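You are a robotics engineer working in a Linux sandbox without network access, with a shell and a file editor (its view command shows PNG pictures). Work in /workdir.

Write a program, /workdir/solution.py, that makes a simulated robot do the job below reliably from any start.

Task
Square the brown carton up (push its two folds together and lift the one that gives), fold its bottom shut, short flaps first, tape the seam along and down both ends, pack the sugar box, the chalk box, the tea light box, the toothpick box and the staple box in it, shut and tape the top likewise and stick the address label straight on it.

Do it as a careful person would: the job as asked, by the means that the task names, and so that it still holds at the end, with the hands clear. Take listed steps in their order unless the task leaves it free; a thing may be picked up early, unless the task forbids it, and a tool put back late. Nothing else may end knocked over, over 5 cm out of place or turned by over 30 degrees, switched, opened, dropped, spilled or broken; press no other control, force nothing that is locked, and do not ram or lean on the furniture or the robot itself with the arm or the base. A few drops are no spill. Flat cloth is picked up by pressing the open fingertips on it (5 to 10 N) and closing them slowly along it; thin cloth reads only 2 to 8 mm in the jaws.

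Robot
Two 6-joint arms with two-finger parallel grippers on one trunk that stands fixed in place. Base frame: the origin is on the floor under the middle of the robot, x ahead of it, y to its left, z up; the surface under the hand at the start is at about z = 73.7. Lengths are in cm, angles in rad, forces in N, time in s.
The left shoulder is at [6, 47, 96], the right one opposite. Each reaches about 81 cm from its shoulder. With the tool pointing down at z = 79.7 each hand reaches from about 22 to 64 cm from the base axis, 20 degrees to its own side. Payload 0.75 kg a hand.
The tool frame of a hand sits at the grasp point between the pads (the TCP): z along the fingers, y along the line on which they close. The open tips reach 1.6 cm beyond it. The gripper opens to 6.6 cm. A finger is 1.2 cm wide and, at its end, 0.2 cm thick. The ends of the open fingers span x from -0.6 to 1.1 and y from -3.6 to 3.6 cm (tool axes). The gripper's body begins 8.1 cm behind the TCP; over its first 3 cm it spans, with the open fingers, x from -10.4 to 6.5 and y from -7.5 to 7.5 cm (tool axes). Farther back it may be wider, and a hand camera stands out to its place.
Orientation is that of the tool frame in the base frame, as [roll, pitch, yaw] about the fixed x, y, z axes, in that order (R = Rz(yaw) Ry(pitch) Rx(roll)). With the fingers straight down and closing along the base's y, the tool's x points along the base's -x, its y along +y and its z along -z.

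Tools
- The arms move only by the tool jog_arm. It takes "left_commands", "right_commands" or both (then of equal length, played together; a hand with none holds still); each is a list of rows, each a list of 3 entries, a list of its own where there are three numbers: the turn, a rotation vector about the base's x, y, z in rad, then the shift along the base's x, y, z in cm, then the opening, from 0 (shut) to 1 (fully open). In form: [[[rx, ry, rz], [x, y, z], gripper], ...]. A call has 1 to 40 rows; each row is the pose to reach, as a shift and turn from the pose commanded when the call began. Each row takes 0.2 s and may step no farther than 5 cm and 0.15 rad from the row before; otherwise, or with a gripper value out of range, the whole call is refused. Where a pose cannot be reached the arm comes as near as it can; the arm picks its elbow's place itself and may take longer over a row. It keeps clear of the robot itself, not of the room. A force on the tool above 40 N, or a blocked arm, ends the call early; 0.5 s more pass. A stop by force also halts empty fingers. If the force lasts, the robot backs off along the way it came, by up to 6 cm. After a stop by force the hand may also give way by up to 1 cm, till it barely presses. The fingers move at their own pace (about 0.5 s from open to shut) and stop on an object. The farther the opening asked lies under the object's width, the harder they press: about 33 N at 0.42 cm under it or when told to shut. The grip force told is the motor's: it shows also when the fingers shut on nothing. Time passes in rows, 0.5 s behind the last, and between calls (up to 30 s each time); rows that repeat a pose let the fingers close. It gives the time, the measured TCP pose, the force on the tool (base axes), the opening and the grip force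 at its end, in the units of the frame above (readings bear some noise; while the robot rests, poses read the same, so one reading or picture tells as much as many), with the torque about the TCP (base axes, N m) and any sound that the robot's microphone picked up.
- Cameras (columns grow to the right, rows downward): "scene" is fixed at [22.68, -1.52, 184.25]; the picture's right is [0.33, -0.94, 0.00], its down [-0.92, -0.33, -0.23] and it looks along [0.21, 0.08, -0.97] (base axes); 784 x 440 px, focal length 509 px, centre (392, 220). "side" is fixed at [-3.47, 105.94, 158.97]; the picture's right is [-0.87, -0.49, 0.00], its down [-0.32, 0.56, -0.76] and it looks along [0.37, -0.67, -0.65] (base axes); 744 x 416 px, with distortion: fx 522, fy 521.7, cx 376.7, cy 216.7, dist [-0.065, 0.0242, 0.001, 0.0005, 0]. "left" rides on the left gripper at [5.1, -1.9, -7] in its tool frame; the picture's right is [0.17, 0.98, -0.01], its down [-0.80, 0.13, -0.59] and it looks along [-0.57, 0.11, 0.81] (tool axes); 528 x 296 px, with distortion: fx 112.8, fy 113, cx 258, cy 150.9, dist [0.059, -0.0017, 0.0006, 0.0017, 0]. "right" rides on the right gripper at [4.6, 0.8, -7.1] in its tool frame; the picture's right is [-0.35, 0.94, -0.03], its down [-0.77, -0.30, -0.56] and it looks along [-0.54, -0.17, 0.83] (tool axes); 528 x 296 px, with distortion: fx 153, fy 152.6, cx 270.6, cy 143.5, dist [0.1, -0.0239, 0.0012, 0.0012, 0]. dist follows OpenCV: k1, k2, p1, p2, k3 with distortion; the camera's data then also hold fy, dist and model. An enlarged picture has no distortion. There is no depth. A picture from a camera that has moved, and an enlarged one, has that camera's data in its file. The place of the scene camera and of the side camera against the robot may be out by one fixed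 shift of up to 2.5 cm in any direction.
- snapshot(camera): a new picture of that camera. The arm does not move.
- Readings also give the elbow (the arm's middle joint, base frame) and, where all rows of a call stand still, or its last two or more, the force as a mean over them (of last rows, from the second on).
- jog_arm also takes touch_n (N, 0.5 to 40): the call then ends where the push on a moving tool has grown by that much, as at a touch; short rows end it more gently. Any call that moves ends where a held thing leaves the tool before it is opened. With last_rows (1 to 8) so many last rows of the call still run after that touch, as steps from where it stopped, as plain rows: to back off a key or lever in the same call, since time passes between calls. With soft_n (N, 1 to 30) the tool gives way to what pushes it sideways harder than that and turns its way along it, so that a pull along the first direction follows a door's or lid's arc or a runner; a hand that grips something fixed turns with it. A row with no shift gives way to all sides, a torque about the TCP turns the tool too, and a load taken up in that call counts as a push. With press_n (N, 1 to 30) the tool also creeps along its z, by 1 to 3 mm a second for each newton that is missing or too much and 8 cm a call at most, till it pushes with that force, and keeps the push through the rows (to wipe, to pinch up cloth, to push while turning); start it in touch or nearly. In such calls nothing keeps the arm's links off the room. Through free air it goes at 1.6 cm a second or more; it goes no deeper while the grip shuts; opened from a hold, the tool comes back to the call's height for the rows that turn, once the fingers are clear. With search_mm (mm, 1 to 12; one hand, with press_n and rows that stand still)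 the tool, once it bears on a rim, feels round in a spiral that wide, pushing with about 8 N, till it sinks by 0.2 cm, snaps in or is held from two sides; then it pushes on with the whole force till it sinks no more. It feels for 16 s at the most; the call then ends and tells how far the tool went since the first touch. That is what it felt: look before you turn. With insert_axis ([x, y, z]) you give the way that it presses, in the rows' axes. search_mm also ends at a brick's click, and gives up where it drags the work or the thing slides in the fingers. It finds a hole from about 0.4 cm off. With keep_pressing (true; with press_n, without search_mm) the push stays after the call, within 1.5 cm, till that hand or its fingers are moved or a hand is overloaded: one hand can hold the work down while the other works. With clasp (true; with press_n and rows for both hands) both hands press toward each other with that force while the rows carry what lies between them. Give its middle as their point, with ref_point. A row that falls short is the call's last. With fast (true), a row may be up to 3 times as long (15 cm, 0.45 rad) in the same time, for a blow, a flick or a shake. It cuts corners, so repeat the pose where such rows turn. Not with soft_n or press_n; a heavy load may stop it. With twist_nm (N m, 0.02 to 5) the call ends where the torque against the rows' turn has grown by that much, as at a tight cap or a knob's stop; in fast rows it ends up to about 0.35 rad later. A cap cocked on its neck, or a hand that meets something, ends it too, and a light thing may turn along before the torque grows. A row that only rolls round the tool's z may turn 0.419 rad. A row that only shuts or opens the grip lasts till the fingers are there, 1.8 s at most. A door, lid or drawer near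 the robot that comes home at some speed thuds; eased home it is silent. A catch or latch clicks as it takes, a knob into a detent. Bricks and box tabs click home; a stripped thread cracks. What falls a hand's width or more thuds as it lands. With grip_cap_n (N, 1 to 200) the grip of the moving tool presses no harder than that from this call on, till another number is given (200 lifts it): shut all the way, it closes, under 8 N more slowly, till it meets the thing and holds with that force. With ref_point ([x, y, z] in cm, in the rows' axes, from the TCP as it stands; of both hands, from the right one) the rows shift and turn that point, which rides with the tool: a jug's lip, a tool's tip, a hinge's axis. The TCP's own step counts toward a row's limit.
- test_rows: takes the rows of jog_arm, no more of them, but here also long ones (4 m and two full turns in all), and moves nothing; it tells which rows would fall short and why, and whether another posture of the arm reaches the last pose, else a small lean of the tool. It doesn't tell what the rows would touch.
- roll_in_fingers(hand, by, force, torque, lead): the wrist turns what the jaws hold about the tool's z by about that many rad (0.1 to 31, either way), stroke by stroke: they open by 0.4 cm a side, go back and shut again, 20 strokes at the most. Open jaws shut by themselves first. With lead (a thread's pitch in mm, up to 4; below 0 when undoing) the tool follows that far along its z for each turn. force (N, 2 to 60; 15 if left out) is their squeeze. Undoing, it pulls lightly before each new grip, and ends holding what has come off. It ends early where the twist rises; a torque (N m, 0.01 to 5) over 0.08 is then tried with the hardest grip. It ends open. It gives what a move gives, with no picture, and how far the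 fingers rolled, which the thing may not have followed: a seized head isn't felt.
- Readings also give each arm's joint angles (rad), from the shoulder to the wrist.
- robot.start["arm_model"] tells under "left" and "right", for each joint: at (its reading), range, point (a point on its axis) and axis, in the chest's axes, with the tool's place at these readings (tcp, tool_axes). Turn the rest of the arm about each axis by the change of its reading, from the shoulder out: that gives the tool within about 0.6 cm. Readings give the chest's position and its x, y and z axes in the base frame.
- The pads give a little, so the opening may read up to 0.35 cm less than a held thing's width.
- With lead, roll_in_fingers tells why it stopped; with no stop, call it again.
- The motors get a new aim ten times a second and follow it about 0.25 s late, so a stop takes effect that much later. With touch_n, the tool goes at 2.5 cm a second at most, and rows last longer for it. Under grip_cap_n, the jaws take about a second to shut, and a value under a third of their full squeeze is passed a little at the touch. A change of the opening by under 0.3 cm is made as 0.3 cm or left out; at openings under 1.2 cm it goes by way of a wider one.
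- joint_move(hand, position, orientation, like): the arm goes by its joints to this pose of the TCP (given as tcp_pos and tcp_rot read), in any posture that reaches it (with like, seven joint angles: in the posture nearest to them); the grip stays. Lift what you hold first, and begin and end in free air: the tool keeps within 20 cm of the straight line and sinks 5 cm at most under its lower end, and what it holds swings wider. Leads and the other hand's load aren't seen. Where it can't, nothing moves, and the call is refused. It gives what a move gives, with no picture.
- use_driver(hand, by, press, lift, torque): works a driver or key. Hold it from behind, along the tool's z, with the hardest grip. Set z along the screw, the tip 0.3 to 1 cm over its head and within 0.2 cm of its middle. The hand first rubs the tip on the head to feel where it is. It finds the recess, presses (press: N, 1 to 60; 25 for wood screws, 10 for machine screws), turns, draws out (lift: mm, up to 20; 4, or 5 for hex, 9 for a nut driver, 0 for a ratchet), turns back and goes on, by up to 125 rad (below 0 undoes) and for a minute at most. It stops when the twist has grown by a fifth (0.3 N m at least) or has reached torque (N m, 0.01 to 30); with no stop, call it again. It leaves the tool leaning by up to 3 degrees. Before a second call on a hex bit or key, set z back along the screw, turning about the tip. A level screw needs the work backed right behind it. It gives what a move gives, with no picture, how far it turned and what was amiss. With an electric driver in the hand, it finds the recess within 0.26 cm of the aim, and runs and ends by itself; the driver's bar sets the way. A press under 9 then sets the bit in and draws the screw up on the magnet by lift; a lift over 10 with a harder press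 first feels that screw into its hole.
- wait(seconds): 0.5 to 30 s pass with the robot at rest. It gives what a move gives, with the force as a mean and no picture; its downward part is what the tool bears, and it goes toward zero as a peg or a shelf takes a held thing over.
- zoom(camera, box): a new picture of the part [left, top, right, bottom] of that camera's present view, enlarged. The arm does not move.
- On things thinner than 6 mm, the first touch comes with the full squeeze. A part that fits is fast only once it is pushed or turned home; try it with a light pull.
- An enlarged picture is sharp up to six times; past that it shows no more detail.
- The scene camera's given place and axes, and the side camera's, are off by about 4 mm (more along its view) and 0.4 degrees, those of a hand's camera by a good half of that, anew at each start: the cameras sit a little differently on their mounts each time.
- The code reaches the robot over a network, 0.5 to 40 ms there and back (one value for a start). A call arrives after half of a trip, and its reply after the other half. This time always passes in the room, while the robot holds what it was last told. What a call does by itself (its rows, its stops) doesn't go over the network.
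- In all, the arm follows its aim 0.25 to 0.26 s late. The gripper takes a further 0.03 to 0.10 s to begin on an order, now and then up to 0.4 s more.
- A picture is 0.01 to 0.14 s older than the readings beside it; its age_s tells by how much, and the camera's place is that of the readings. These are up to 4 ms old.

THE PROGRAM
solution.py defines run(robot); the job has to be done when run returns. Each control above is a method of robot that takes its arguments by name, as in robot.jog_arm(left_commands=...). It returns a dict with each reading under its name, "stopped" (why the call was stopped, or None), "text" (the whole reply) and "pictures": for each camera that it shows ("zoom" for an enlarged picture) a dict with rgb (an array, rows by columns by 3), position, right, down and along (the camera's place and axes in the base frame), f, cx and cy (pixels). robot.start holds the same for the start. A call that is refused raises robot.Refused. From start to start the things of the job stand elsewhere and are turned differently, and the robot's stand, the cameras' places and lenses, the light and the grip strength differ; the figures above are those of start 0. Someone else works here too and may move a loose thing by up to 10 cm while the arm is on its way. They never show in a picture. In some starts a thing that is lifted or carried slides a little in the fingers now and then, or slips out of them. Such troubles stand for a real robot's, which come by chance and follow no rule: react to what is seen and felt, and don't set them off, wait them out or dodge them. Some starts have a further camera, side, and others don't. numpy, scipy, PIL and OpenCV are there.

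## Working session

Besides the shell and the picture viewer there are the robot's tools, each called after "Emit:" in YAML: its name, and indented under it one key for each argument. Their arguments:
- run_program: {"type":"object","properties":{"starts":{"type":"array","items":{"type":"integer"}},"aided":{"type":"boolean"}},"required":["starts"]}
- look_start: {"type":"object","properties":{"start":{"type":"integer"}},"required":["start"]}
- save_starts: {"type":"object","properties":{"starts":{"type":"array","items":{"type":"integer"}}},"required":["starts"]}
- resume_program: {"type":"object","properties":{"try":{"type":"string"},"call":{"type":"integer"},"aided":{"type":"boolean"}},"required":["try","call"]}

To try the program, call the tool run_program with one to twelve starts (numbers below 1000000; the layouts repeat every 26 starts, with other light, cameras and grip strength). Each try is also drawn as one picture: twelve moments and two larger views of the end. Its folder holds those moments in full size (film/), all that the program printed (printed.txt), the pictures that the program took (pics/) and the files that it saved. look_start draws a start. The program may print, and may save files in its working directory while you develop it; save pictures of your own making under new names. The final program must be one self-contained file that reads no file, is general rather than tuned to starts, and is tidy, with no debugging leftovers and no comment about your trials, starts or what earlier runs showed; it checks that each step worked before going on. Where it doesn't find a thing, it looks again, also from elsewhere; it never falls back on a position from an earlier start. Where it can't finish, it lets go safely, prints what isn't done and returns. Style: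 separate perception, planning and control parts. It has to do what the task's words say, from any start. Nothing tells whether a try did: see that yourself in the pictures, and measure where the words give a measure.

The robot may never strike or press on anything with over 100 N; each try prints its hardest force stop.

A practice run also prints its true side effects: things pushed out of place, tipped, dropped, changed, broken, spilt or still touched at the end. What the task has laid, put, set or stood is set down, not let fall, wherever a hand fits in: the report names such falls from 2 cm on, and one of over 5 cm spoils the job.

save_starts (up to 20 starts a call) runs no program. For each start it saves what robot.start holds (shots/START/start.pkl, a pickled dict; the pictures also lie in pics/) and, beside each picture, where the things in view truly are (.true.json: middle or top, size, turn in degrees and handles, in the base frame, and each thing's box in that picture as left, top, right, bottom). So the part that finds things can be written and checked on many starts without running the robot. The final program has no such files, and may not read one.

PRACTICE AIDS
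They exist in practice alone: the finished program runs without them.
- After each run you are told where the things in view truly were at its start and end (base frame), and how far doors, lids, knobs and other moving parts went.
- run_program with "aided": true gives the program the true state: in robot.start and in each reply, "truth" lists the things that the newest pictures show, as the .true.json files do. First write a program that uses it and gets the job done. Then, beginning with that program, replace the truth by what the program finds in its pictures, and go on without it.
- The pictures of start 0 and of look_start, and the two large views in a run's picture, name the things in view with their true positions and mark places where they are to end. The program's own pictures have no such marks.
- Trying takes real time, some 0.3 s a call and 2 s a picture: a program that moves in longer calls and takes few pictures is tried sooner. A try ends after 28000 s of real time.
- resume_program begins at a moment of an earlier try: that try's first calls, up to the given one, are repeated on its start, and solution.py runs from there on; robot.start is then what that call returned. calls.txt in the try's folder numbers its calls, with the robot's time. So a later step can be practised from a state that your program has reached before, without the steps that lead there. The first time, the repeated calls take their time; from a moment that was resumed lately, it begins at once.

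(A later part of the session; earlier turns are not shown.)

```bash
cd /workdir && cat src/52_job_tape.py src/54_job_pack.py src/56_job_label.py src/58_job_run.py
```

```text
    def holds_gun(self):
        return 1.6 < self.arms.opening("right") < 3.1

    def hold_gun(self, grip):
        """Notes the tool's pose in the frame of the gun that it holds."""
        self.gun_hold = grip
        self.arms.burden["right"], self.arms.contact["right"] = gun_burden(grip), apply(inv(grip), ROLLER)

    def reach_for_gun(self):
        """Brings the right fingers down beside the gun's handle. Returns the path that lifts the gun, or None if it lies elsewhere."""
        arms, work = self.arms, self.work
        self.look_over_table()
        work.gun = self.seek("tape gun", lambda view: find_gun(view, work.table))
        path = gun_lift(work, work.gun)
        check(path, "the tape gun is out of reach")
        arms.gap["right"] = GUN_GAP
        self.travel(right=[backed(path[0], 8), *path])
        arms.settle("right")
        seen = fit_lying_gun(self.sight.from_hand("right"), work.gun)
        if seen is None or apart(seen, work.gun) > 2:
            return None
        path = [pose((apply(seen, GUN_GRIP) - apply(work.gun, GUN_GRIP)) / 2) @ T for T in path]
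        arms.go("right", [backed(path[0], 6), backed(path[0], 1.8)], speed=6)
        if arms.overshoot("right")[2] < 1:
            return path
        arms.go("right", backed(path[0], 8))
        return None

    def lift_gun(self):
        arms = self.arms
        path = first(filter(None, (self.reach_for_gun() for _ in range(4))), "the tape gun is not where it was seen")
        arms.go("right", path[0], speed=6)
        arms.go("right", gap=0, hold=4, grip_cap_n=15)
        check(self.holds_gun(), "the tape gun's handle was missed")
        self.work.gun, self.gun_seat = None, TAPING_HOLD
        self.hold_gun(TAPING_HOLD)
        arms.go("right", path[1:], speed=8)
        check(self.holds_gun(), "the tape gun has slipped out")

    def take_gun(self):
        """Lifts the tape gun and lets it swing in the fingers till it hangs across them."""
        self.lift_gun()
        self.travel(right=[aloft(25, 20)])
        self.travel(right=[aloft(25, 90), aloft(25, 140)])
        self.arms.go("right", aloft(25, 137), hold=3)
        self.arms.go("right", hold=2, grip_cap_n=200)

    def held_gun(self):
        return self.arms.pose("right") @ inv(self.gun_hold)

    def roller(self):
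        return apply(inv(self.carton) @ self.held_gun(), ROLLER)

    def see_held_gun(self):
        """Finds how the gun sits in the fingers now."""
        check(self.holds_gun(), "the tape gun has slipped out")
        hold = fit_held_gun(self.sight.look(moved(self.held_gun(), GUN_BLOCKS)), self.arms.pose("right"), self.gun_seat)
        if hold is not None:
            self.hold_gun(hold)

    def taping(self, *points):
        return [self.carton @ gun @ self.gun_hold for gun in rolled(*points)]

    def roll(self, *points, push=0 * Z, speed=8):
        """Moves the gun through the points. True if tape was heard to come off the roll."""
        self.arms.go("right", self.taping(*points), push=self.carton[:3, :3] @ push, speed=speed, turn=20)
        return "rip" in self.arms.heard()

    def roll_along(self, start, end):
        self.roll((start, ON_LID + 0.8, 10, 0), speed=3)
        self.stick([(y, ON_LID, 10, 0) for y in np.linspace(start, end, 4)], -Z, 8)

    def tape_first_half(self):
        """Holds the long flaps shut and tapes up the first end and along to the middle of the seam."""
        arms, carton, leg = self.arms, self.carton, first_leg(self.work, self.carton, self.gun_hold, 1.0)
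        check(leg, "the tape gun has no room at the carton's first end")
        above = (-17, 14, -35, leg[0][3])
        arms.gap["left"] = FULL_OPENING
        self.travel(left=[seam_hold(carton, 10), seam_hold(carton, 0)], right=self.taping(above, leg[0]))
        arms.go("left", seam_hold(carton, 2), push=-8 * Z, speed=6)
        arms.go("left", seam_hold(carton, -0.4), push=-18 * Z, speed=3)
        self.roll(above, np.add(leg[0], [-2.5, 3, 0, 0]))
        self.see_carton(SHUT)
        self.see_held_gun()
        check(travel_time(self.gun_hold, TAPING_HOLD, 2.2, 20) < 1, "the tape gun has slid in the fingers")
        self.gun_seat = pose(self.gun_hold[:3, 3], TAPING_HOLD[:3, :3])
        self.roll(np.add(leg[0], [-1.5, 0.3, 0, 0]))
        top = self.stick(leg + [np.add(leg[-1], [0, up, -2.5 * up, 0]) for up in (1, 2, 3)], Y, 5, 3)
        self.roll(np.add(top, [-0.8, -0.5, 0, 0]), speed=3)
        self.roll(np.add(top, [-0.8, 0, 0, 0]), (-ON_WALL - 0.5, 7, -30, 0), (-10, ON_LID + 1.2, 10, 0))
        self.see_held_gun()
        self.roll_along(-9.8, -0.5)

    def tape_second_half(self):
        """Brings the carton to where the gun reaches its second end, tapes on and down that end, and tears the tape off."""
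        arms, middle, leg = self.arms, self.roller()[1] + 1, None
        self.roll((middle - 1, ON_LID + 1.8, 10, 0))
        arms.go("left", seam_hold(self.carton, 1.5), push=0 * Z, speed=6)
        arms.go("left", pose(8 * self.carton[:3, 1]) @ seam_hold(self.carton, 12))
        self.travel(left=[self.carton @ wall_push(7, 14), self.carton @ wall_push(0), lid_hold(self.carton, 0)])
        for _ in range(3):
            if leg is None:
                goal = finishing_place(self.work, self.carton, self.gun_hold)
                check(goal is not None, "there is no place where the tape gun reaches the carton's second end")
                self.push_carton(goal)
                leg = last_leg(self.work, self.carton, self.gun_hold, 0.8, HOLDING_TORQUE)
        check(leg, "the carton could not be pushed into the tape gun's reach")
        self.press_lid(5.8)
        self.roll_along(middle, 9.8)
        arms.go("left", lid_hold(self.carton, 2), push=0 * Z, speed=6)
        arms.shift("left", self.carton[:3, :3] @ [3, -4, 1])
        self.roll(*leg[:3])
        self.press_lid(2)
        self.see_held_gun()
        self.roll(leg[2])
        self.stick([*np.linspace(*leg[3:], 3), np.add(leg[-1], [0, -0.6, 0, 0])], -Y, 5, 1)
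        self.roll(np.add(leg[-1], [1, 0, 0, 0]), speed=4)
        arms.go("left", lid_hold(self.carton, 2, 2), push=0 * Z, speed=6)
        arms.go("left", lid_hold(self.carton, 20, 12))
        self.park("left")
        arms.go("right", tearing_off(arms.aim["right"], self.carton), speed=8)
        arms.draw_in("right")

    def stick(self, points, inward, force, spare=0):
        """Feeds the roller in till it bears and the tape takes, and rolls it through the points.

        So many last points are spare, for when no tape has run till then. Returns the point where the roller ends.
        """
        def pressed(point):
            return np.add(point, [*(depth * inward[1:]), 0, 0])

        arms, way = self.arms, self.carton[:3, :3] @ inward
        depth, taken, heard = -0.7, False, []
        while depth < 3:
            taken |= self.roll(pressed(points[0]), push=force * inward, speed=3) or arms.force("right") @ way < -9
            slack = arms.overshoot("right") @ way
            depth += max(0.3, slack)
            if slack < (0.3 if taken else -1.2):
                break
        needed = len(points) - spare - 2
        for start, end in zip(points, points[1:]):
            heard.append(self.roll(pressed(start), pressed(end), push=1.1 * force * inward, speed=2.5))
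            depth += np.clip(arms.overshoot("right") @ way, 0, 0.7) + 0.3 * (not heard[-1])
            if len(heard) > needed and sum(heard) >= needed:
                return end
        raise Halt("the tape did not stick")

    def press_lid(self, aside):
        self.arms.go("left", [lid_hold(self.carton, up, aside) for up in (3, 0)], push=0 * Z, speed=8)
        self.arms.go("left", push=-18 * Z)
        self.arms.bear("left", 15)

    def lay_gun(self, spot):
        """Lays the gun that hangs from the fingers on the table."""
        arms, path = self.arms, gun_lift(self.work, spot)[::-1]
        self.hold_gun(gun_grip(25))
        self.travel(right=path, load=gun_load(self.gun_hold))
        arms.go("right", path[1], speed=8)
        arms.burden["right"], arms.contact["right"] = (0.0, TIP), TIP
        with suppress(Halt):
            arms.go("right", [path[2], raised(path[3], 0.4)], speed=6, grip_cap_n=12)
        if arms.overshoot("right")[2] > 0.8:
            arms.go("right", raised(arms.pose("right"), 0.3), speed=4)
        self.work.gun, self.gun_hold = spot, None
        arms.go("right", gap=GUN_GAP, hold=3)
        arms.go("right", backed(arms.aim["right"], 8), grip_cap_n=200)
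        self.park()

    def put_gun(self, room=()):
        self.travel(right=[aloft(25, 90)])
        self.travel(right=[aloft(25, 20)])
        self.lay_gun(gun_spot(self.work, self.gun_home, room))

    def lay_down(self):
        """Lifts the carton between the fingertips, off its middle, so that it swings over, and lays it on a long wall."""
        arms, ground, goal = self.arms, raised(self.carton, -self.foot), pose([42, 0, self.work.table])

        def pivots(*steps):
            return both(lambda hand: [pivoting(hand, blend(ground, goal, share), x, z, out) for share, x, z, out in steps])

        def clasp(share):
            return both(lambda hand: -3.5 * SIDE[hand] * blend(ground, goal, share)[:3, 1])

        arms.gap.update(both(lambda _: 0.0))
        self.travel(**pivots((0, -5, 24, 3), (0, -5, 11, 0), (1, 0, 13, 0)))
        self.see_carton(SHUT)
        ground = raised(self.carton, -self.foot)
        arms.move(**pivots((0, -5, 24, 3), (0, -5, 11, 2.5)))
        arms.settle(*HANDS)
        arms.move(**pivots((0, -5, 11, -0.4)), push=clasp(0), speed=3, hold=1)
        arms.move(**pivots((0, -4, 14, -0.4), (0, -2, 17, -0.4), (0, -2, 19, -0.4)), speed=4, hold=3)
        for share in (0.5, 1):
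            arms.move(**pivots(*((s, 2 * s - 2, 19, -0.4) for s in (share - 0.25, share))), push=clasp(share), speed=6)
        arms.move(**pivots((1, 0, 12.9, -0.4)), speed=4, hold=1)
        arms.move(**pivots((1, 0, 12.9, 3)), push=both(lambda _: 0 * Z), speed=4)
        arms.move(**pivots((1, 0, 22, 4)))
        self.see_tube(goal @ pose(1.65 * X), False)
        self.foot = LID + BOARD / 2

    def see_tube(self, guess, bottom_open=True):
        """Finds the carton that lies on a long wall, and checks that it is square."""
        def tube(shear):
            return moved(raised(lying(pose()), HALF_WIDTH * (cos(shear) - 1)), carton_panels(lower=bottom_open, shear=shear))

        self.work.carton = moved(guess, tube(0))
        self.park()
        found = self.find_carton(guess, tube, [10])
        check(found and abs(found[1][0]) < 20, "the carton does not lie square")
        self.tube = found[0]

    def push_carton(self, goal):
        """Pushes the carton by its end wall, with the gun going along over it."""
        arms, shift = self.arms, goal @ inv(self.carton)
        arms.gap["left"] = FULL_OPENING
        self.travel(left=[self.carton @ wall_push(3, 12), self.carton @ wall_push(0), goal @ wall_push(0), lid_hold(goal, 0)])
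        arms.go("left", [self.carton @ wall_push(1.5), self.carton @ wall_push(0)], speed=8)
        arms.move(**both(lambda hand: shift @ arms.aim[hand]), push={"left": -2 * goal[:3, 1]}, speed=4)
        arms.go("left", goal @ wall_push(1.5), push=0 * Z)
        arms.go("left", goal @ wall_push(3, 12), gap=0)
        self.carton = goal
        self.see_carton(SHUT)

    def tape_seam(self):
        self.see_carton(FOLDED)
        start = first(starting_places(self.work, self.carton), "there is no place where the carton can be taped")
        if start is not self.carton:
            self.slide_carton(start, FOLDED)
        self.take_gun()
        self.tape_first_half()
        self.tape_second_half()
        self.travel(right=[aloft(25, 90)])
        self.see_carton(SHUT)

    def splay_near_flap(self):
        """Bends the near long flap outward, so that the left hand's camera bracket finds room over it."""
        arms, carton = self.arms, self.carton
        arms.gap.update(left=5.0, right=0.0)
        self.travel(left=[carton @ steadying(6), carton @ steadying()])
        self.grip_flaps({"left": carton @ steadying()})
        self.travel(right=[carton @ splaying(32, 7), carton @ splaying(-95)])
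        arms.go("right", carton @ splaying(32), speed=8)
        for angles in ((0, -20, -40), (-60, -80, -98)):
            outward = -5 * cos(angles[-1]) * carton[:3, 0]
            arms.move(right=[carton @ splaying(angle) for angle in angles], speed=5,
                      push={"right": outward + 5 * sin(angles[-1]) * Z, "left": -outward / 2 - 6 * Z})
        arms.call("wait", seconds=12)
        arms.go("right", [carton @ splaying(-70), carton @ splaying(-40), carton @ splaying(-40, 8)], push=0 * Z, speed=6)
        arms.go("left", gap=4, push=0 * Z, hold=2)
        arms.go("left", carton @ steadying(6), speed=8)
        self.park()
        check(self.see_carton((0, 0, -SPLAY, 0))[2] < -40, "the near flap did not stay open")

    def pack_box(self, name):
        """Sets a box in its place in the carton."""
        arms, work = self.arms, self.work
        hold = self.take_box(name, pitches=(0,), along=PACKING[name][3])
        path, side = [self.carton @ T for T in way_in(packed(name) @ hold)], np.sign(PACKING[name][1])
        del work.boxes[name]
        arms.burden["left"] = (BOX_WEIGHT, TIP)
        self.travel(left=path, load=[apply(inv(hold), box_corners(name))])
        self.check_box(name)
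        arms.go("left", path[1], speed=8)
        arms.settle("left")
        arms.go("left", path[2:], speed=5)
        self.check_box(name)
        arms.burden["left"] = (0.0, TIP)
        arms.go("left", gap=min(FULL_OPENING, BOXES[name][0][1] + 1.4), hold=2)
        if side:
            shove = [self.carton @ T for T in shoving(side)]
            arms.go("left", shove[0], speed=6)
            arms.go("left", shove[1], gap=0, hold=3, grip_cap_n=200)
            arms.go("left", shove[2:4], speed=4)
            for gap in (2.2, 4.4, FULL_OPENING):
                arms.go("left", gap=gap)
            arms.go("left", shove[4:], speed=3)
        arms.go("left", path[1::-1] if side else path[2::-1], speed=8, grip_cap_n=200)
        self.park()

    def fetch_box(self, name, waiting):
        """Finds the carton and the waiting boxes, and brings one to where it can be taken from straight above."""
        work = self.work
        for _ in range(5):
            self.look_over_table()
            self.see_carton((0, 0, -SPLAY, 0))
            self.seek_boxes(waiting)
            if next(box_grasps(work, name, work.boxes[name], (0,), PACKING[name][3]), None) is not None:
                return self.pack_box(name)
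            self.set_box_aside(name, work.carton)
        raise Halt(f"the {name} cannot be taken from above")

    def pack(self):
        for index, name in enumerate(PACKING):
            self.persist(lambda: self.fetch_box(name, list(PACKING)[index:]), tries=5)

    def fetch_label(self):
        """Brings the label over the carton. Returns the tool's pose in the label's frame, or None if it isn't in the fingers."""
        arms, work = self.arms, self.work
        self.look_over_table()
        work.label = self.seek("label", lambda view: find_label(view, work.table))
        grip, level = label_grips(work, self.carton)
        path, arms.gap["right"] = peeling(work.label, grip), 3.0
        self.travel(right=path)
        arms.go("right", path[1], speed=8)
        arms.settle("right")
        arms.go("right", path[2], speed=4)
        arms.go("right", gap=0, hold=4, grip_cap_n=200)
        arms.go("right", path[3:], speed=4)
        over = raised(self.carton @ LABEL_PLACE, 7)
        self.travel(right=[raised(over @ level, 6), raised(over @ level, -6)], load=[apply(inv(level) @ DROOP, LABEL)])
        arms.go("right", over @ level, speed=6)
        arms.settle("right")
        self.see_carton(SHUT)
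        seen = fit_label(self.sight.look([apply(over, LABEL)], 4, 0.08), over @ DROOP)
        if seen is None:
            return None
        return inv(place(*seen[:2, 3], over[2, 3], heading(seen[:3, 1]) - 90)) @ over @ level

    def stick_label(self):
        """Lays the label along the seam, holds its far end while the fingers slide out, and presses it down all over."""
        arms = self.arms
        hold = first((T for T in (self.fetch_label() for _ in range(3)) if T is not None), "the label could not be taken")
        label = self.carton @ LABEL_PLACE
        arms.go("right", [label @ pose([x, 0, up]) @ hold for x, up in ((0.4, 3.5), (0, 1.4))], speed=3)
        arms.gap["left"] = 0.0
        self.travel(left=[label @ dabbing(4, 6), label @ dabbing(-5, 0)])
        arms.go("left", label @ dabbing(4, 0), speed=5)
        arms.go("left", push=-8 * Z)
        arms.shift("right", 0.7 * Z, gap=1.5, hold=3, speed=2)
        arms.go("right", [backed(arms.aim["right"], 4), raised(backed(arms.aim["right"], 5), 6)], speed=3)
        self.park("right")
        for gap in (0.0, 5.0):
            for x in np.linspace(4.6, -4.6, 6):
                arms.go("left", [raised(arms.aim["left"], 1.5), label @ dabbing(x, 1.5)], gap=gap, push=0 * Z, speed=6)
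                arms.go("left", label @ dabbing(x, -0.2), push=-10 * Z, speed=4, hold=1)
        arms.shift("left", 6 * Z, push=0 * Z)
        self.park()
        self.see_carton(SHUT)
        seen = fit_label(self.sight.look(self.work.carton, 2, 0.08), label)
        check(seen is not None and abs(wrap(heading(seen[:3, 0]) - heading(self.carton[:3, 1]))) < 5, "the label does not lie straight")

    def square_up(self):
        def attempt():
            self.open_carton(next(heights))
            self.overbend()

        heights = cycle((0.78, 0.92, 0.65))
        self.persist(attempt, self.survey, 6)

    def stand_up(self):
        self.persist(self.upend, lambda: self.see_tube(self.tube, self.foot > LID + 1))
        self.persist(self.turn_to_bench, lambda: self.see_carton(OPEN))

    def fold_flaps(self, splay):
        def attempt():
            self.fold_short_flaps(splay)
            self.fold_long_flaps(splay)

        self.persist(attempt, lambda: check(max(self.see_carton((0, 50, -splay, 50))[::2]) < 25, "a long flap is in the short flaps' way"))

    def shut_bottom(self):
        self.stand_up()
        self.fold_flaps(0)

    def tape_bottom(self):
        self.persist(self.tape_seam)
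        self.put_gun(bench_room(self.work.table))

    def fill(self):
        self.persist(self.lay_down, lambda: self.see_carton(SHUT))
        self.stand_up()
        self.persist(self.splay_near_flap, lambda: self.see_carton((0, 0, -SPLAY / 2, 0)))
        self.centre_carton((0, 0, -SPLAY, 0))
        self.pack()

    def shut_top(self):
        self.see_carton((0, 0, -SPLAY, 0))
        self.fold_flaps(SPLAY)

    def tape_top(self):
        self.persist(self.tape_seam)
        goal = place(*LABEL_BENCH[:2], self.carton[2, 3], LABEL_BENCH[2])
        self.put_gun(label_room(self.work, self.carton, goal))
        self.see_carton(SHUT)
        self.persist(lambda: self.slide_carton(goal, SHUT), lambda: self.see_carton(SHUT))

    def return_gun(self):
        """Lays the gun back where it was at the start, unless it lies there."""
        for _ in range(3):
            self.look_over_table()
            self.work.gun = self.seek("tape gun", lambda view: find_gun(view, self.work.table))
            if travel_time(self.work.gun @ GUN_MIDDLE, self.gun_home @ GUN_MIDDLE, 3, 12) < 1:
                return
            self.lift_gun()
            self.lay_gun(gun_spot(self.work, self.gun_home))
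        raise Halt("the tape gun is not back in its place")


STEPS = {"find the things": Job.calibrate, "square the carton up": Job.square_up, "fold the bottom shut": Job.shut_bottom,
         "tape the bottom": Job.tape_bottom, "pack the boxes": Job.fill, "fold the top shut": Job.shut_top,
         "tape the top": Job.tape_top, "stick the label on": Job.stick_label, "put the tape gun back": Job.return_gun}


def run(robot):
    job, undone = Job(robot), list(STEPS)
    try:
        while undone:
            STEPS[undone[0]](job)
            undone.pop(0)
        print("The carton is packed, taped and labelled.")
    except Halt as failure:
        job.let_go()
        if job.gun_home is not None:
            with suppress(Halt):
                job.return_gun()
                undone.pop()
        print(f"Stopped: {failure}. Not done: {', '.join(undone) or 'nothing'}.")
```

```bash
cd /workdir && cat src/50_job.py
```

```text
def check(condition, failure):
    if not condition:
        raise Halt(failure)


class Job:
    """The steps of the job."""

    def __init__(self, robot):
        self.arms, self.work = Arms(robot), Workplace()
        self.sight, self.overview = Sight(robot, self.arms), None
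        self.flat = self.tube = self.carton = self.gun_home = self.gun_hold = self.gun_seat = self.taken_at = None
        self.foot = LONG_HINGE + FLAP

    def travel(self, load=(), tries=3, **paths):
        """Brings the hands through free air to the beginnings of their paths."""
        arms, blocks = self.arms, self.work.solids()
        for hand in set(HANDS) - set(paths):
            blocks = blocks + moved(arms.base[hand], arm_solids(hand, arms.joints(hand), arms.opening(hand)))
        routes = {hand: route(hand, arms.solve(hand, arms.aim[hand], arms.joints(hand)), [inv(arms.base[hand]) @ T for T in path],
                              arms.gap[hand], moved(inv(arms.base[hand]), blocks), load) for hand, path in paths.items()}
        try:
            arms.follow(**routes)
        except FellShort:
            check(tries > 1, "an arm could not get to its place")
            self.travel(load, tries - 1, **paths)

    def park(self, *hands):
        away = {hand: [parked(hand)] for hand in hands or HANDS if apart(self.arms.aim[hand], parked(hand)) > 4}
        if away:
            self.travel(**away)

    def let_go(self):
        """Eases off, sets down what the hands carry and takes them out of the way."""
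        arms = self.arms
        with suppress(Halt):
            arms.move(push=both(lambda _: 0 * Z))
        for hand in HANDS:
            with suppress(Halt):
                self.withdraw(hand)
        with suppress(Halt):
            self.park()

    def withdraw(self, hand):
        arms, work = self.arms, self.work
        gun, box = hand == "right" and self.gun_hold is not None and self.holds_gun(), hand == "left" and arms.gap[hand] + 3 < arms.opening(hand)
        if not gun and not box:
            arms.burden[hand], arms.contact[hand] = (0.0, TIP), TIP
            arms.go(hand, gap=min(arms.opening(hand) + 2, FULL_OPENING), hold=2)
        if apart(arms.aim[hand], parked(hand)) > 4:
            with suppress(Halt):
                arms.go(hand, way_out(hand, arms.aim[hand], 5.0, work.solids()), speed=6)
            arms.draw_in(hand)
        if gun:
            self.park("left")
            self.put_gun(bench_room(work.table))
        elif box:
            self.travel(left=[raised(self.taken_at, 4.5), self.taken_at], load=[block(5, 2.6, 3)])
            self.set_box_down(self.taken_at)

    def persist(self, step, look=None, tries=3):
        """Does a step. Where it fails, lets go, looks how things stand and begins it anew."""
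        for _ in range(tries - 1):
            try:
                return step()
            except Halt as failure:
                print(f"Trying again: {failure}.")
                self.let_go()
                if look:
                    look()
        return step()

    def look_over_table(self):
        self.park()
        self.overview = self.sight.look([block((22, 78), (-72, 66), (74, 78))], 0, 0.1)
        return self.overview

    def views(self):
        yield self.overview
        yield self.look_over_table()
        for hand, y in product(HANDS, (45, 15)):
            self.travel(**{hand: [pose([38, SIDE[hand] * y, 104], DOWN)]})
            view = self.sight.from_hand(hand)
            self.park()
            yield view

    def seek(self, name, find):
        """Finds a thing in the latest overview, else in a new one, else from the hands."""
        return first((T for T in map(find, self.views()) if T is not None), f"the {name} is nowhere to be seen")

    def seek_boxes(self, names):
        work = self.work
        work.boxes = {name: self.seek(name, lambda view: find_box(view, name, work.table, work.top > outline_mask(work.carton))) for name in names}

    def survey(self):
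        """Finds all things while the carton lies flat."""
        work = self.work
        self.look_over_table()
        self.flat = self.seek("carton", lambda view: find_flat_carton(view, *((74, 3) if work.table is None else (work.table,))))
        work.table, work.carton = self.flat[2, 3], [apply(self.flat, FLAT_CARTON)]
        work.top = find_table(self.overview, work.table)
        self.seek_boxes(BOXES)
        work.gun = self.seek("tape gun", lambda view: find_gun(view, work.table))
        work.label = self.seek("label", lambda view: find_label(view, work.table))
        work.feeder = moved(work.label, [FEEDER, LABEL_END])
        others = self.overview.paint([apply(T, box_corners(name) * 1.2) for name, T in work.boxes.items()] + work.feeder)
        work.sign = find_sign(self.overview, work.table, work.top > self.overview.plan(others, work.table))

    def calibrate(self):
        """Learns where the hands truly are, and where the scene camera is, from views of the flat carton."""
        arms = self.arms
        self.survey()
        for hand in HANDS:
            found = first((found for found in map(self.measure_arm, [hand] * 3) if found), f"the {hand} arm could not be measured")
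            arms.zero[hand], arms.base[hand], arms.mount[hand] = found
            arms.aim[hand] = arms.pose(hand)
        middle = pose(np.mean([SHOULDER[hand] - apply(arms.base[hand], SHOULDER[hand]) for hand in HANDS], axis=0))
        self.sight.correction, self.work.table = middle, self.work.table + middle[2, 3]
        for hand in HANDS:
            arms.base[hand], arms.aim[hand] = middle @ arms.base[hand], middle @ arms.aim[hand]
        self.survey()
        self.gun_home = self.work.gun

    def measure_arm(self, hand):
        looks, before = [], self.flat
        for T in viewpoints(hand, before[:3, 3], self.work.solids()):
            self.travel(**{hand: [T]})
            self.arms.call("wait", seconds=0.5)
            looks.append((self.arms.joints(hand), self.sight.from_hand(hand).hide([apply(self.work.gun, GUN_ROLL)], 2)))
        self.park()
        return fit_arm(hand, looks, before) if self.flat_unmoved() else None

    def flat_unmoved(self):
        now = fit_flat_carton(self.sight.look(self.work.carton), self.flat, 0.001)
        if now is not None and apart(now, self.flat) < 0.4:
            return True
        self.survey()
        return False

    def take_box(self, name, **limits):
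        """Grips a box with the left hand and lifts it. Returns the tool's pose in the box's frame."""
        arms, work = self.arms, self.work
        arms.gap["left"], hovering = FULL_OPENING, None
        for _ in range(4):
            grasp, hold = first(box_grasps(work, name, work.boxes[name], **limits), f"the {name} cannot be gripped where it lies now")
            if hovering is not None and travel_time(grasp, hovering, 1.5, 17) < 1:
                break
            self.travel(left=[backed(grasp, 6), grasp])
            arms.settle("left")
            hovering, box = grasp, find_box(self.sight.from_hand("left"), name, work.table, work.top)
            check(box is not None, f"the {name} is not where it was seen")
            work.boxes[name] = box
        arms.go("left", [backed(grasp, 4), grasp], speed=7)
        arms.go("left", gap=0, hold=4, grip_cap_n=14)
        self.taken_at = grasp
        self.check_box(name)
        arms.go("left", raised(grasp, 4.5), speed=8)
        self.check_box(name)
        return hold

    def check_box(self, name):
        check(abs(self.arms.opening("left") + 0.1 - BOXES[name][0][1]) < 0.45, f"the {name} is not between the fingers")

    def set_box_down(self, tool):
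        self.arms.go("left", raised(tool, 0.1), speed=6)
        self.arms.go("left", gap=FULL_OPENING, hold=2)
        self.arms.go("left", backed(tool, 6), grip_cap_n=200)

    def set_box_aside(self, name, room):
        """Takes a box and sets it down on a free spot or, if it is out of reach, draws it nearer."""
        arms, work = self.arms, self.work
        _, hold = next(box_grasps(work, name, work.boxes[name]), (None, None))
        if hold is None:
            path, arms.gap["left"] = raking(work, name), 3.0
            self.travel(left=path)
            arms.settle("left")
            arms.go("left", path[1:], speed=6)
            self.look_over_table()
            self.seek_boxes(work.boxes)
        else:
            spot = free_spot(work, name, hold, room)
            hold = self.take_box(name)
            self.travel(left=[raised(spot @ hold, 4.5), spot @ hold], load=[apply(inv(hold), box_corners(name))])
            self.check_box(name)
            self.set_box_down(spot @ hold)
            work.boxes[name] = spot

    def set_gun_aside(self):
        """Pushes the tape gun away from the carton's fold or, where it has no room to slide, lays it elsewhere."""
        path = gun_push(self.work, self.flat)
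        if path is None:
            self.lift_gun()
            self.lay_gun(gun_spot(self.work, self.gun_home, bench_room(self.work.table) + [apply(self.flat, block(6, (-24, -17), (0, 10)))]))
        else:
            self.arms.gap["right"], eased = 4.0, blend(path[2], path[1], 0.4)
            self.travel(right=path)
            self.arms.go("right", path[1:] + [eased, raised(eased, 6)], speed=5)

    def make_room(self):
        """Moves boxes and tape gun out of the way of the hands that will open the carton."""
        work = self.work
        for _ in range(14):
            room = needed_room(self.flat)
            crowding = [name for name, T in work.boxes.items() if distance(lattice([apply(T, box_corners(name))]), room) < 0]
            if crowding:
                self.set_box_aside(min(crowding, key=lambda name: np.linalg.norm(work.boxes[name][:3, 3] - SHOULDER["left"])), room)
                continue
            if fold_starts(self.flat, work.gun) is not None:
                return
            self.set_gun_aside()
            self.survey()
        raise Halt("the things round the carton could not be moved aside")

    def find_carton(self, guess, shape, spread=()):
        """Looks at the opened carton, which should be near the guess and have this shape. None if it isn't so."""
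        for margin in (7, 18):
            view = self.sight.look(moved(guess, shape(*[0] * len(spread))), margin)
            found = fit_carton(view, guess, shape, spread)
            if found and apart(found[0], guess) < margin - 2:
                self.work.carton = moved(found[0], shape(*found[1]))
                return found
        return None

    def fold_tip(self, hand):
        return apply(self.arms.pose(hand), FOLD_FINGER[hand])

    def touch_folds(self, heights):
        """Sets a fingertip of each hand against its fold, at a height over the table. Returns the hands' poses."""
        arms = self.arms
        for _ in range(3):
            self.persist(self.make_room, self.survey, 5)
            starts = fold_starts(self.flat, self.work.gun)
            beside = both(lambda hand: off_fold(hand, self.flat, starts[hand]))
            arms.gap.update(FOLD_GAP)
            self.travel(**both(lambda hand: [raised(beside[hand], 7), starts[hand], on_fold(hand, self.flat, starts[hand], 90)]))
            if self.flat_unmoved():
                break
        arms.move(**both(lambda hand: raised(beside[hand], 0.6)), speed=8, hold=1)
        table = {}
        for _ in range(8):
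            if len(table) < 2:
                arms.move(**{hand: raised(arms.aim[hand], -0.35) for hand in HANDS if hand not in table})
                table = {hand: self.fold_tip(hand)[2] for hand in HANDS if arms.force(hand)[2] > 7} | table
        check(len(table) == 2, "the fingertips did not find the table")
        for _ in range(18):
            low = both(lambda hand: table[hand] + heights[hand] - self.fold_tip(hand)[2])
            steps = {hand: np.sign(by) * np.clip(abs(by), 0.12, 0.3) for hand, by in low.items() if not -0.14 < by < 0.1}
            if steps:
                arms.move(**{hand: raised(arms.aim[hand], step) for hand, step in steps.items()}, speed=2)
        arms.drag = both(lambda _: np.zeros(6))
        arms.move(**both(lambda hand: starts[hand] @ inv(beside[hand]) @ arms.aim[hand]), speed=2)
        return both(lambda hand: at(self.fold_tip(hand), starts[hand][:3, :3], FOLD_FINGER[hand]))

    def push_folds(self, starts, steps):
        """Pushes the folds together; each step is an angle of the carton and a force. Returns how far apart they are."""
        left, right = (apply(starts[hand], FOLD_FINGER[hand]) * [1, 1, 0] for hand in HANDS)
        along, across, strongest = self.flat[:3, 0], unit(left - right), strongest_push(left, right)
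        for angle, force in steps:
            self.arms.move(**both(lambda hand: on_fold(hand, self.flat, starts[hand], angle)), speed=3.5,
                           push=both(lambda hand: -SIDE[hand] * min(force, strongest) * rot(along, -0.41 * angle) @ across))
        return np.linalg.norm(self.fold_tip("left") - self.fold_tip("right"))

    def open_carton(self, height):
        """Pushes the folds together and lifts the right one, touched at a height over the table, till the walls stand square."""
        starts = self.touch_folds({"left": 0.2, "right": height})
        width = self.push_folds(starts, [(2, 5)])
        check(width > 35.3, "a fingertip went over its fold")
        narrower = width - self.push_folds(starts, [(5, 20), (12, 18), (22, 14), (30, 6)])
        if not 0.5 < narrower < 2.4:
            self.push_folds(starts, [(5, 4)])
            raise Halt("the fold did not give")
        self.push_folds(starts, [(40, 5), (55, 4), (72, 4), (90, 3)])
        self.flat = pose(centring(self.flat)) @ self.flat

    def overbend(self):
        """Leans the opened carton over so far that it springs back square."""
        arms, flat, across = self.arms, self.flat, self.flat[:3, 1]
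        arms.go("right", push=3 * across - 8 * Z)
        arms.bear("right", 10)
        top = on_upper_wall(flat)
        arms.go("left", [backed(arms.aim["left"], 6), pose(14 * across + 2.5 * Z) @ top, raised(top, 2.5), raised(top, 0.3)], push=0 * Z)
        check(arms.bear("left", 11), "the carton did not open")
        arms.move(right=backed(arms.aim["right"], 6), push={"right": 0 * Z, "left": 2 * across - 4 * Z}, speed=6)
        leaning = [pose(fold_arc(flat, angle) - fold_arc(flat, 90)) @ arms.aim["left"] for angle in range(89, 135, 9)]
        arms.go("left", leaning, push=-4 * Z, speed=5)
        arms.call("wait", seconds=8)
        arms.go("left", leaning[::-1] + [raised(leaning[0], 3)], push=0 * Z, speed=6)
        self.see_tube(flat @ pose(8.5 * Y))

    def grip_flaps(self, paths):
        """Goes along the paths, shuts the fingers and checks that each hand has a flap."""
        self.arms.move(**paths, speed=7)
        self.arms.move(gap=dict.fromkeys(paths, 0), hold=4, grip_cap_n=200)
        check(all(0.08 < self.arms.opening(hand) < 0.9 for hand in paths), "a flap was missed")

    def upend(self):
        """Takes the lying carton by the two short flaps that face the robot and stands it up."""
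        arms, middle, approach, turning = self.arms, pose([35, 0, self.work.table]), {}, {}
        for hand in HANDS:
            approach[hand], turning[hand] = upending(hand, self.tube, middle, self.foot)
        arms.gap.update(both(lambda _: 6.0))
        self.travel(**both(lambda hand: approach[hand] + turning[hand]))
        self.grip_flaps(approach)
        arms.move(**turning, speed=7)
        arms.move(gap=both(lambda _: 3.5), hold=3)
        self.expect_carton(lying(middle, self.foot, 90), OPEN)

    def turn_to_bench(self):
        """Lifts the upright carton by its short flaps and turns it to where both hands can work on it."""
        arms, upright, bench = self.arms, raised(self.carton, 0.5), place(*BENCH[:2], self.carton[2, 3], BENCH[2])
        holds = both(lambda hand: flap_grip(hand, -15, 5, 1))
        if apart(arms.aim["left"], upright) > 25:
            arms.gap.update(both(lambda _: 6.0))
            self.travel(**both(lambda hand: [raised(upright @ holds[hand], 6), bench @ holds[hand]]))
        self.grip_flaps(both(lambda hand: upright @ holds[hand]))
        arms.move(**both(lambda hand: [raised(blend(upright, raised(bench, 0.5), share), up) @ holds[hand]
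                                       for share, up in ((0, 1.5), (0.33, 1.5), (0.66, 1.5), (1, 1.5), (1, 0.2))]), speed=8)
        arms.move(gap=both(lambda _: 3), hold=3)
        arms.move(**both(lambda hand: raised(bench @ holds[hand], 4.5)), speed=6)
        self.expect_carton(bench, OPEN)
        self.park()
        self.see_carton(OPEN)

    def expect_carton(self, carton, flaps):
        self.carton, self.work.carton = carton, moved(carton, carton_panels(flaps, self.foot > LID + 1))

    def see_carton(self, flaps):
        """Finds the upright carton, whose upper flaps should stand at about these angles, and returns their angles."""
        found = self.find_carton(self.carton, lambda shear, *more: carton_panels(np.add(flaps, more), self.foot > LID + 1, shear), [4] + [25] * 4)
        check(found, "the carton does not stand as it should")
        self.carton = found[0]
        return np.add(flaps, found[1][1:])

    def centre_carton(self, flaps):
        """Slides the carton back to the bench if it has strayed. Returns its pose."""
        bench = place(*BENCH[:2], self.carton[2, 3], BENCH[2])
        if travel_time(self.carton, bench, 2, 6) > 1:
            self.slide_carton(bench, flaps)
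        return self.carton

    def fold_short_flap(self, hand, other):
        """Folds a hand's short flap well past shut, so that it stays mostly down, while the other hand backs the far end wall."""
        arms, carton = self.arms, self.carton
        backing, inward = sliding(self.work, other, carton, carton, (3.2, 2))[:3], -SIDE[hand] * carton[:3, 1]

        def pushing(*angles, up=0.0):
            return [raised(carton @ short_flap_push(hand, angle), up) for angle in angles]

        self.travel(**{hand: pushing(-20, 135, up=4.5), other: backing})
        arms.move(**{hand: pushing(-20, -20), other: backing[1:]}, speed=8)
        for angles, force in (((-5, 10), 5), ((25, 40), 5), ((60, 80, 100), 1)):
            arms.move(**{hand: pushing(*angles)}, push={hand: force * inward - 3 * sin(angles[-1]) * Z, other: -force * inward}, speed=8)
        arms.move(**{hand: pushing(120, 135)}, push={hand: -1.5 * inward - 3 * Z, other: 0 * Z}, speed=8)
        check(arms.overshoot(hand)[2] < 1.2, "a short flap did not go down")
        arms.call("wait", seconds=12)
        arms.go(hand, pushing(120, 90, 60), push=0 * Z, speed=8)
        arms.move(**{hand: pushing(40, up=2) + pushing(20, up=5), other: backing[1::-1]}, speed=8)

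    def fold_short_flaps(self, splay):
        self.centre_carton((0, -8, -splay, -8))
        self.arms.gap.update(both(lambda _: 0.0))
        for hand, other, flaps in (("right", "left", (0, -8, -splay, 70)), ("left", "right", (0, 70, -splay, 70))):
            self.fold_short_flap(hand, other)
            self.park()
            check(self.see_carton(flaps)[2 - SIDE[hand]] > 35, "a short flap did not stay down")

    def fold_long_flaps(self, splay):
        """Holds the short flaps down, folds the far long flap over them, then the near one over all three."""
        arms, carton = self.arms, self.centre_carton((0, 80, -splay, 80))

        def far(*how):
            return carton @ far_flap_grip(12 if splay else 0, *how)

        def near(angle, up=0.0):
            return raised(carton @ near_flap_push(angle), up)

        def span(up):
            return carton @ spanning(-3.8 if splay else -0.8, up)

        arms.gap.update(left=5.0, right=FULL_OPENING)
        self.travel(left=[far(0, 8, 4), far(0), far(40), far(80)])
        self.travel(right=[span(12), span(0)])
        arms.move(far(0, 4.5, 2.5), span(8))
        self.grip_flaps({"left": far(0)})
        arms.go("right", span(0), speed=6)
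        arms.go("left", [far(15), far(30), far(45)], speed=5)
        arms.move([far(45), far(68)], [span(4), span(10)], speed=6)
        arms.go("left", far(80))
        self.expect_carton(carton, (80, 90, -splay, 90))
        self.travel(right=[near(-18 - splay, 5), near(0), near(90)])
        arms.go("right", near(-18 - splay))
        for angles in ((-splay, -splay / 2), (0, 20), (40, 55), (68, 80)):
            level = 6 * cos(angles[-1]) * carton[:3, 0]
            arms.move(right=[near(angle) for angle in angles], push={"right": level - 6 * sin(angles[-1]) * Z, "left": -level}, speed=5)
        arms.move(gap={"left": 1.5}, push={"right": -9 * Z, "left": 0 * Z}, hold=2)
        arms.go("left", far(78, 4.5), speed=5)
        arms.go("right", [near(85), near(90, -0.4)], speed=3, push=-18 * Z)
        arms.go("left", pose(8 * Z + 4 * carton[:3, 0]) @ far(40, 10))
        arms.call("wait", seconds=12)
        arms.go("right", [near(90, 3), near(90, 9)], speed=5, push=0 * Z)
        self.expect_carton(carton, FOLDED)
        self.park()
        check(min(self.see_carton(FOLDED)[::2]) > 25, "a long flap did not stay down")

    def slide_carton(self, goal, flaps):
        """Takes the carton between the fingertips and slides it to a place."""
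        arms = self.arms
        paths = both(lambda hand: sliding(self.work, hand, self.carton, goal))
        arms.gap.update(both(lambda _: 0.0))
        self.travel(**paths)
        arms.move(**both(lambda hand: paths[hand][1]))
        for steps in ((2,), (3, 4, 5, 6), (7, 8, 9, 10)):
            along = blend(self.carton, goal, (np.mean(steps) - 2) / 8)[:3, 1]
            arms.move(**both(lambda hand: [paths[hand][step] for step in steps]), push=both(lambda hand: -4.5 * SIDE[hand] * along), speed=4)
        arms.move(**both(lambda hand: paths[hand][-2]), push=both(lambda _: 0 * Z), speed=4)
        arms.move(**both(lambda hand: paths[hand][-1]))
        self.expect_carton(goal, flaps)
        self.park()
        self.see_carton(flaps)
```

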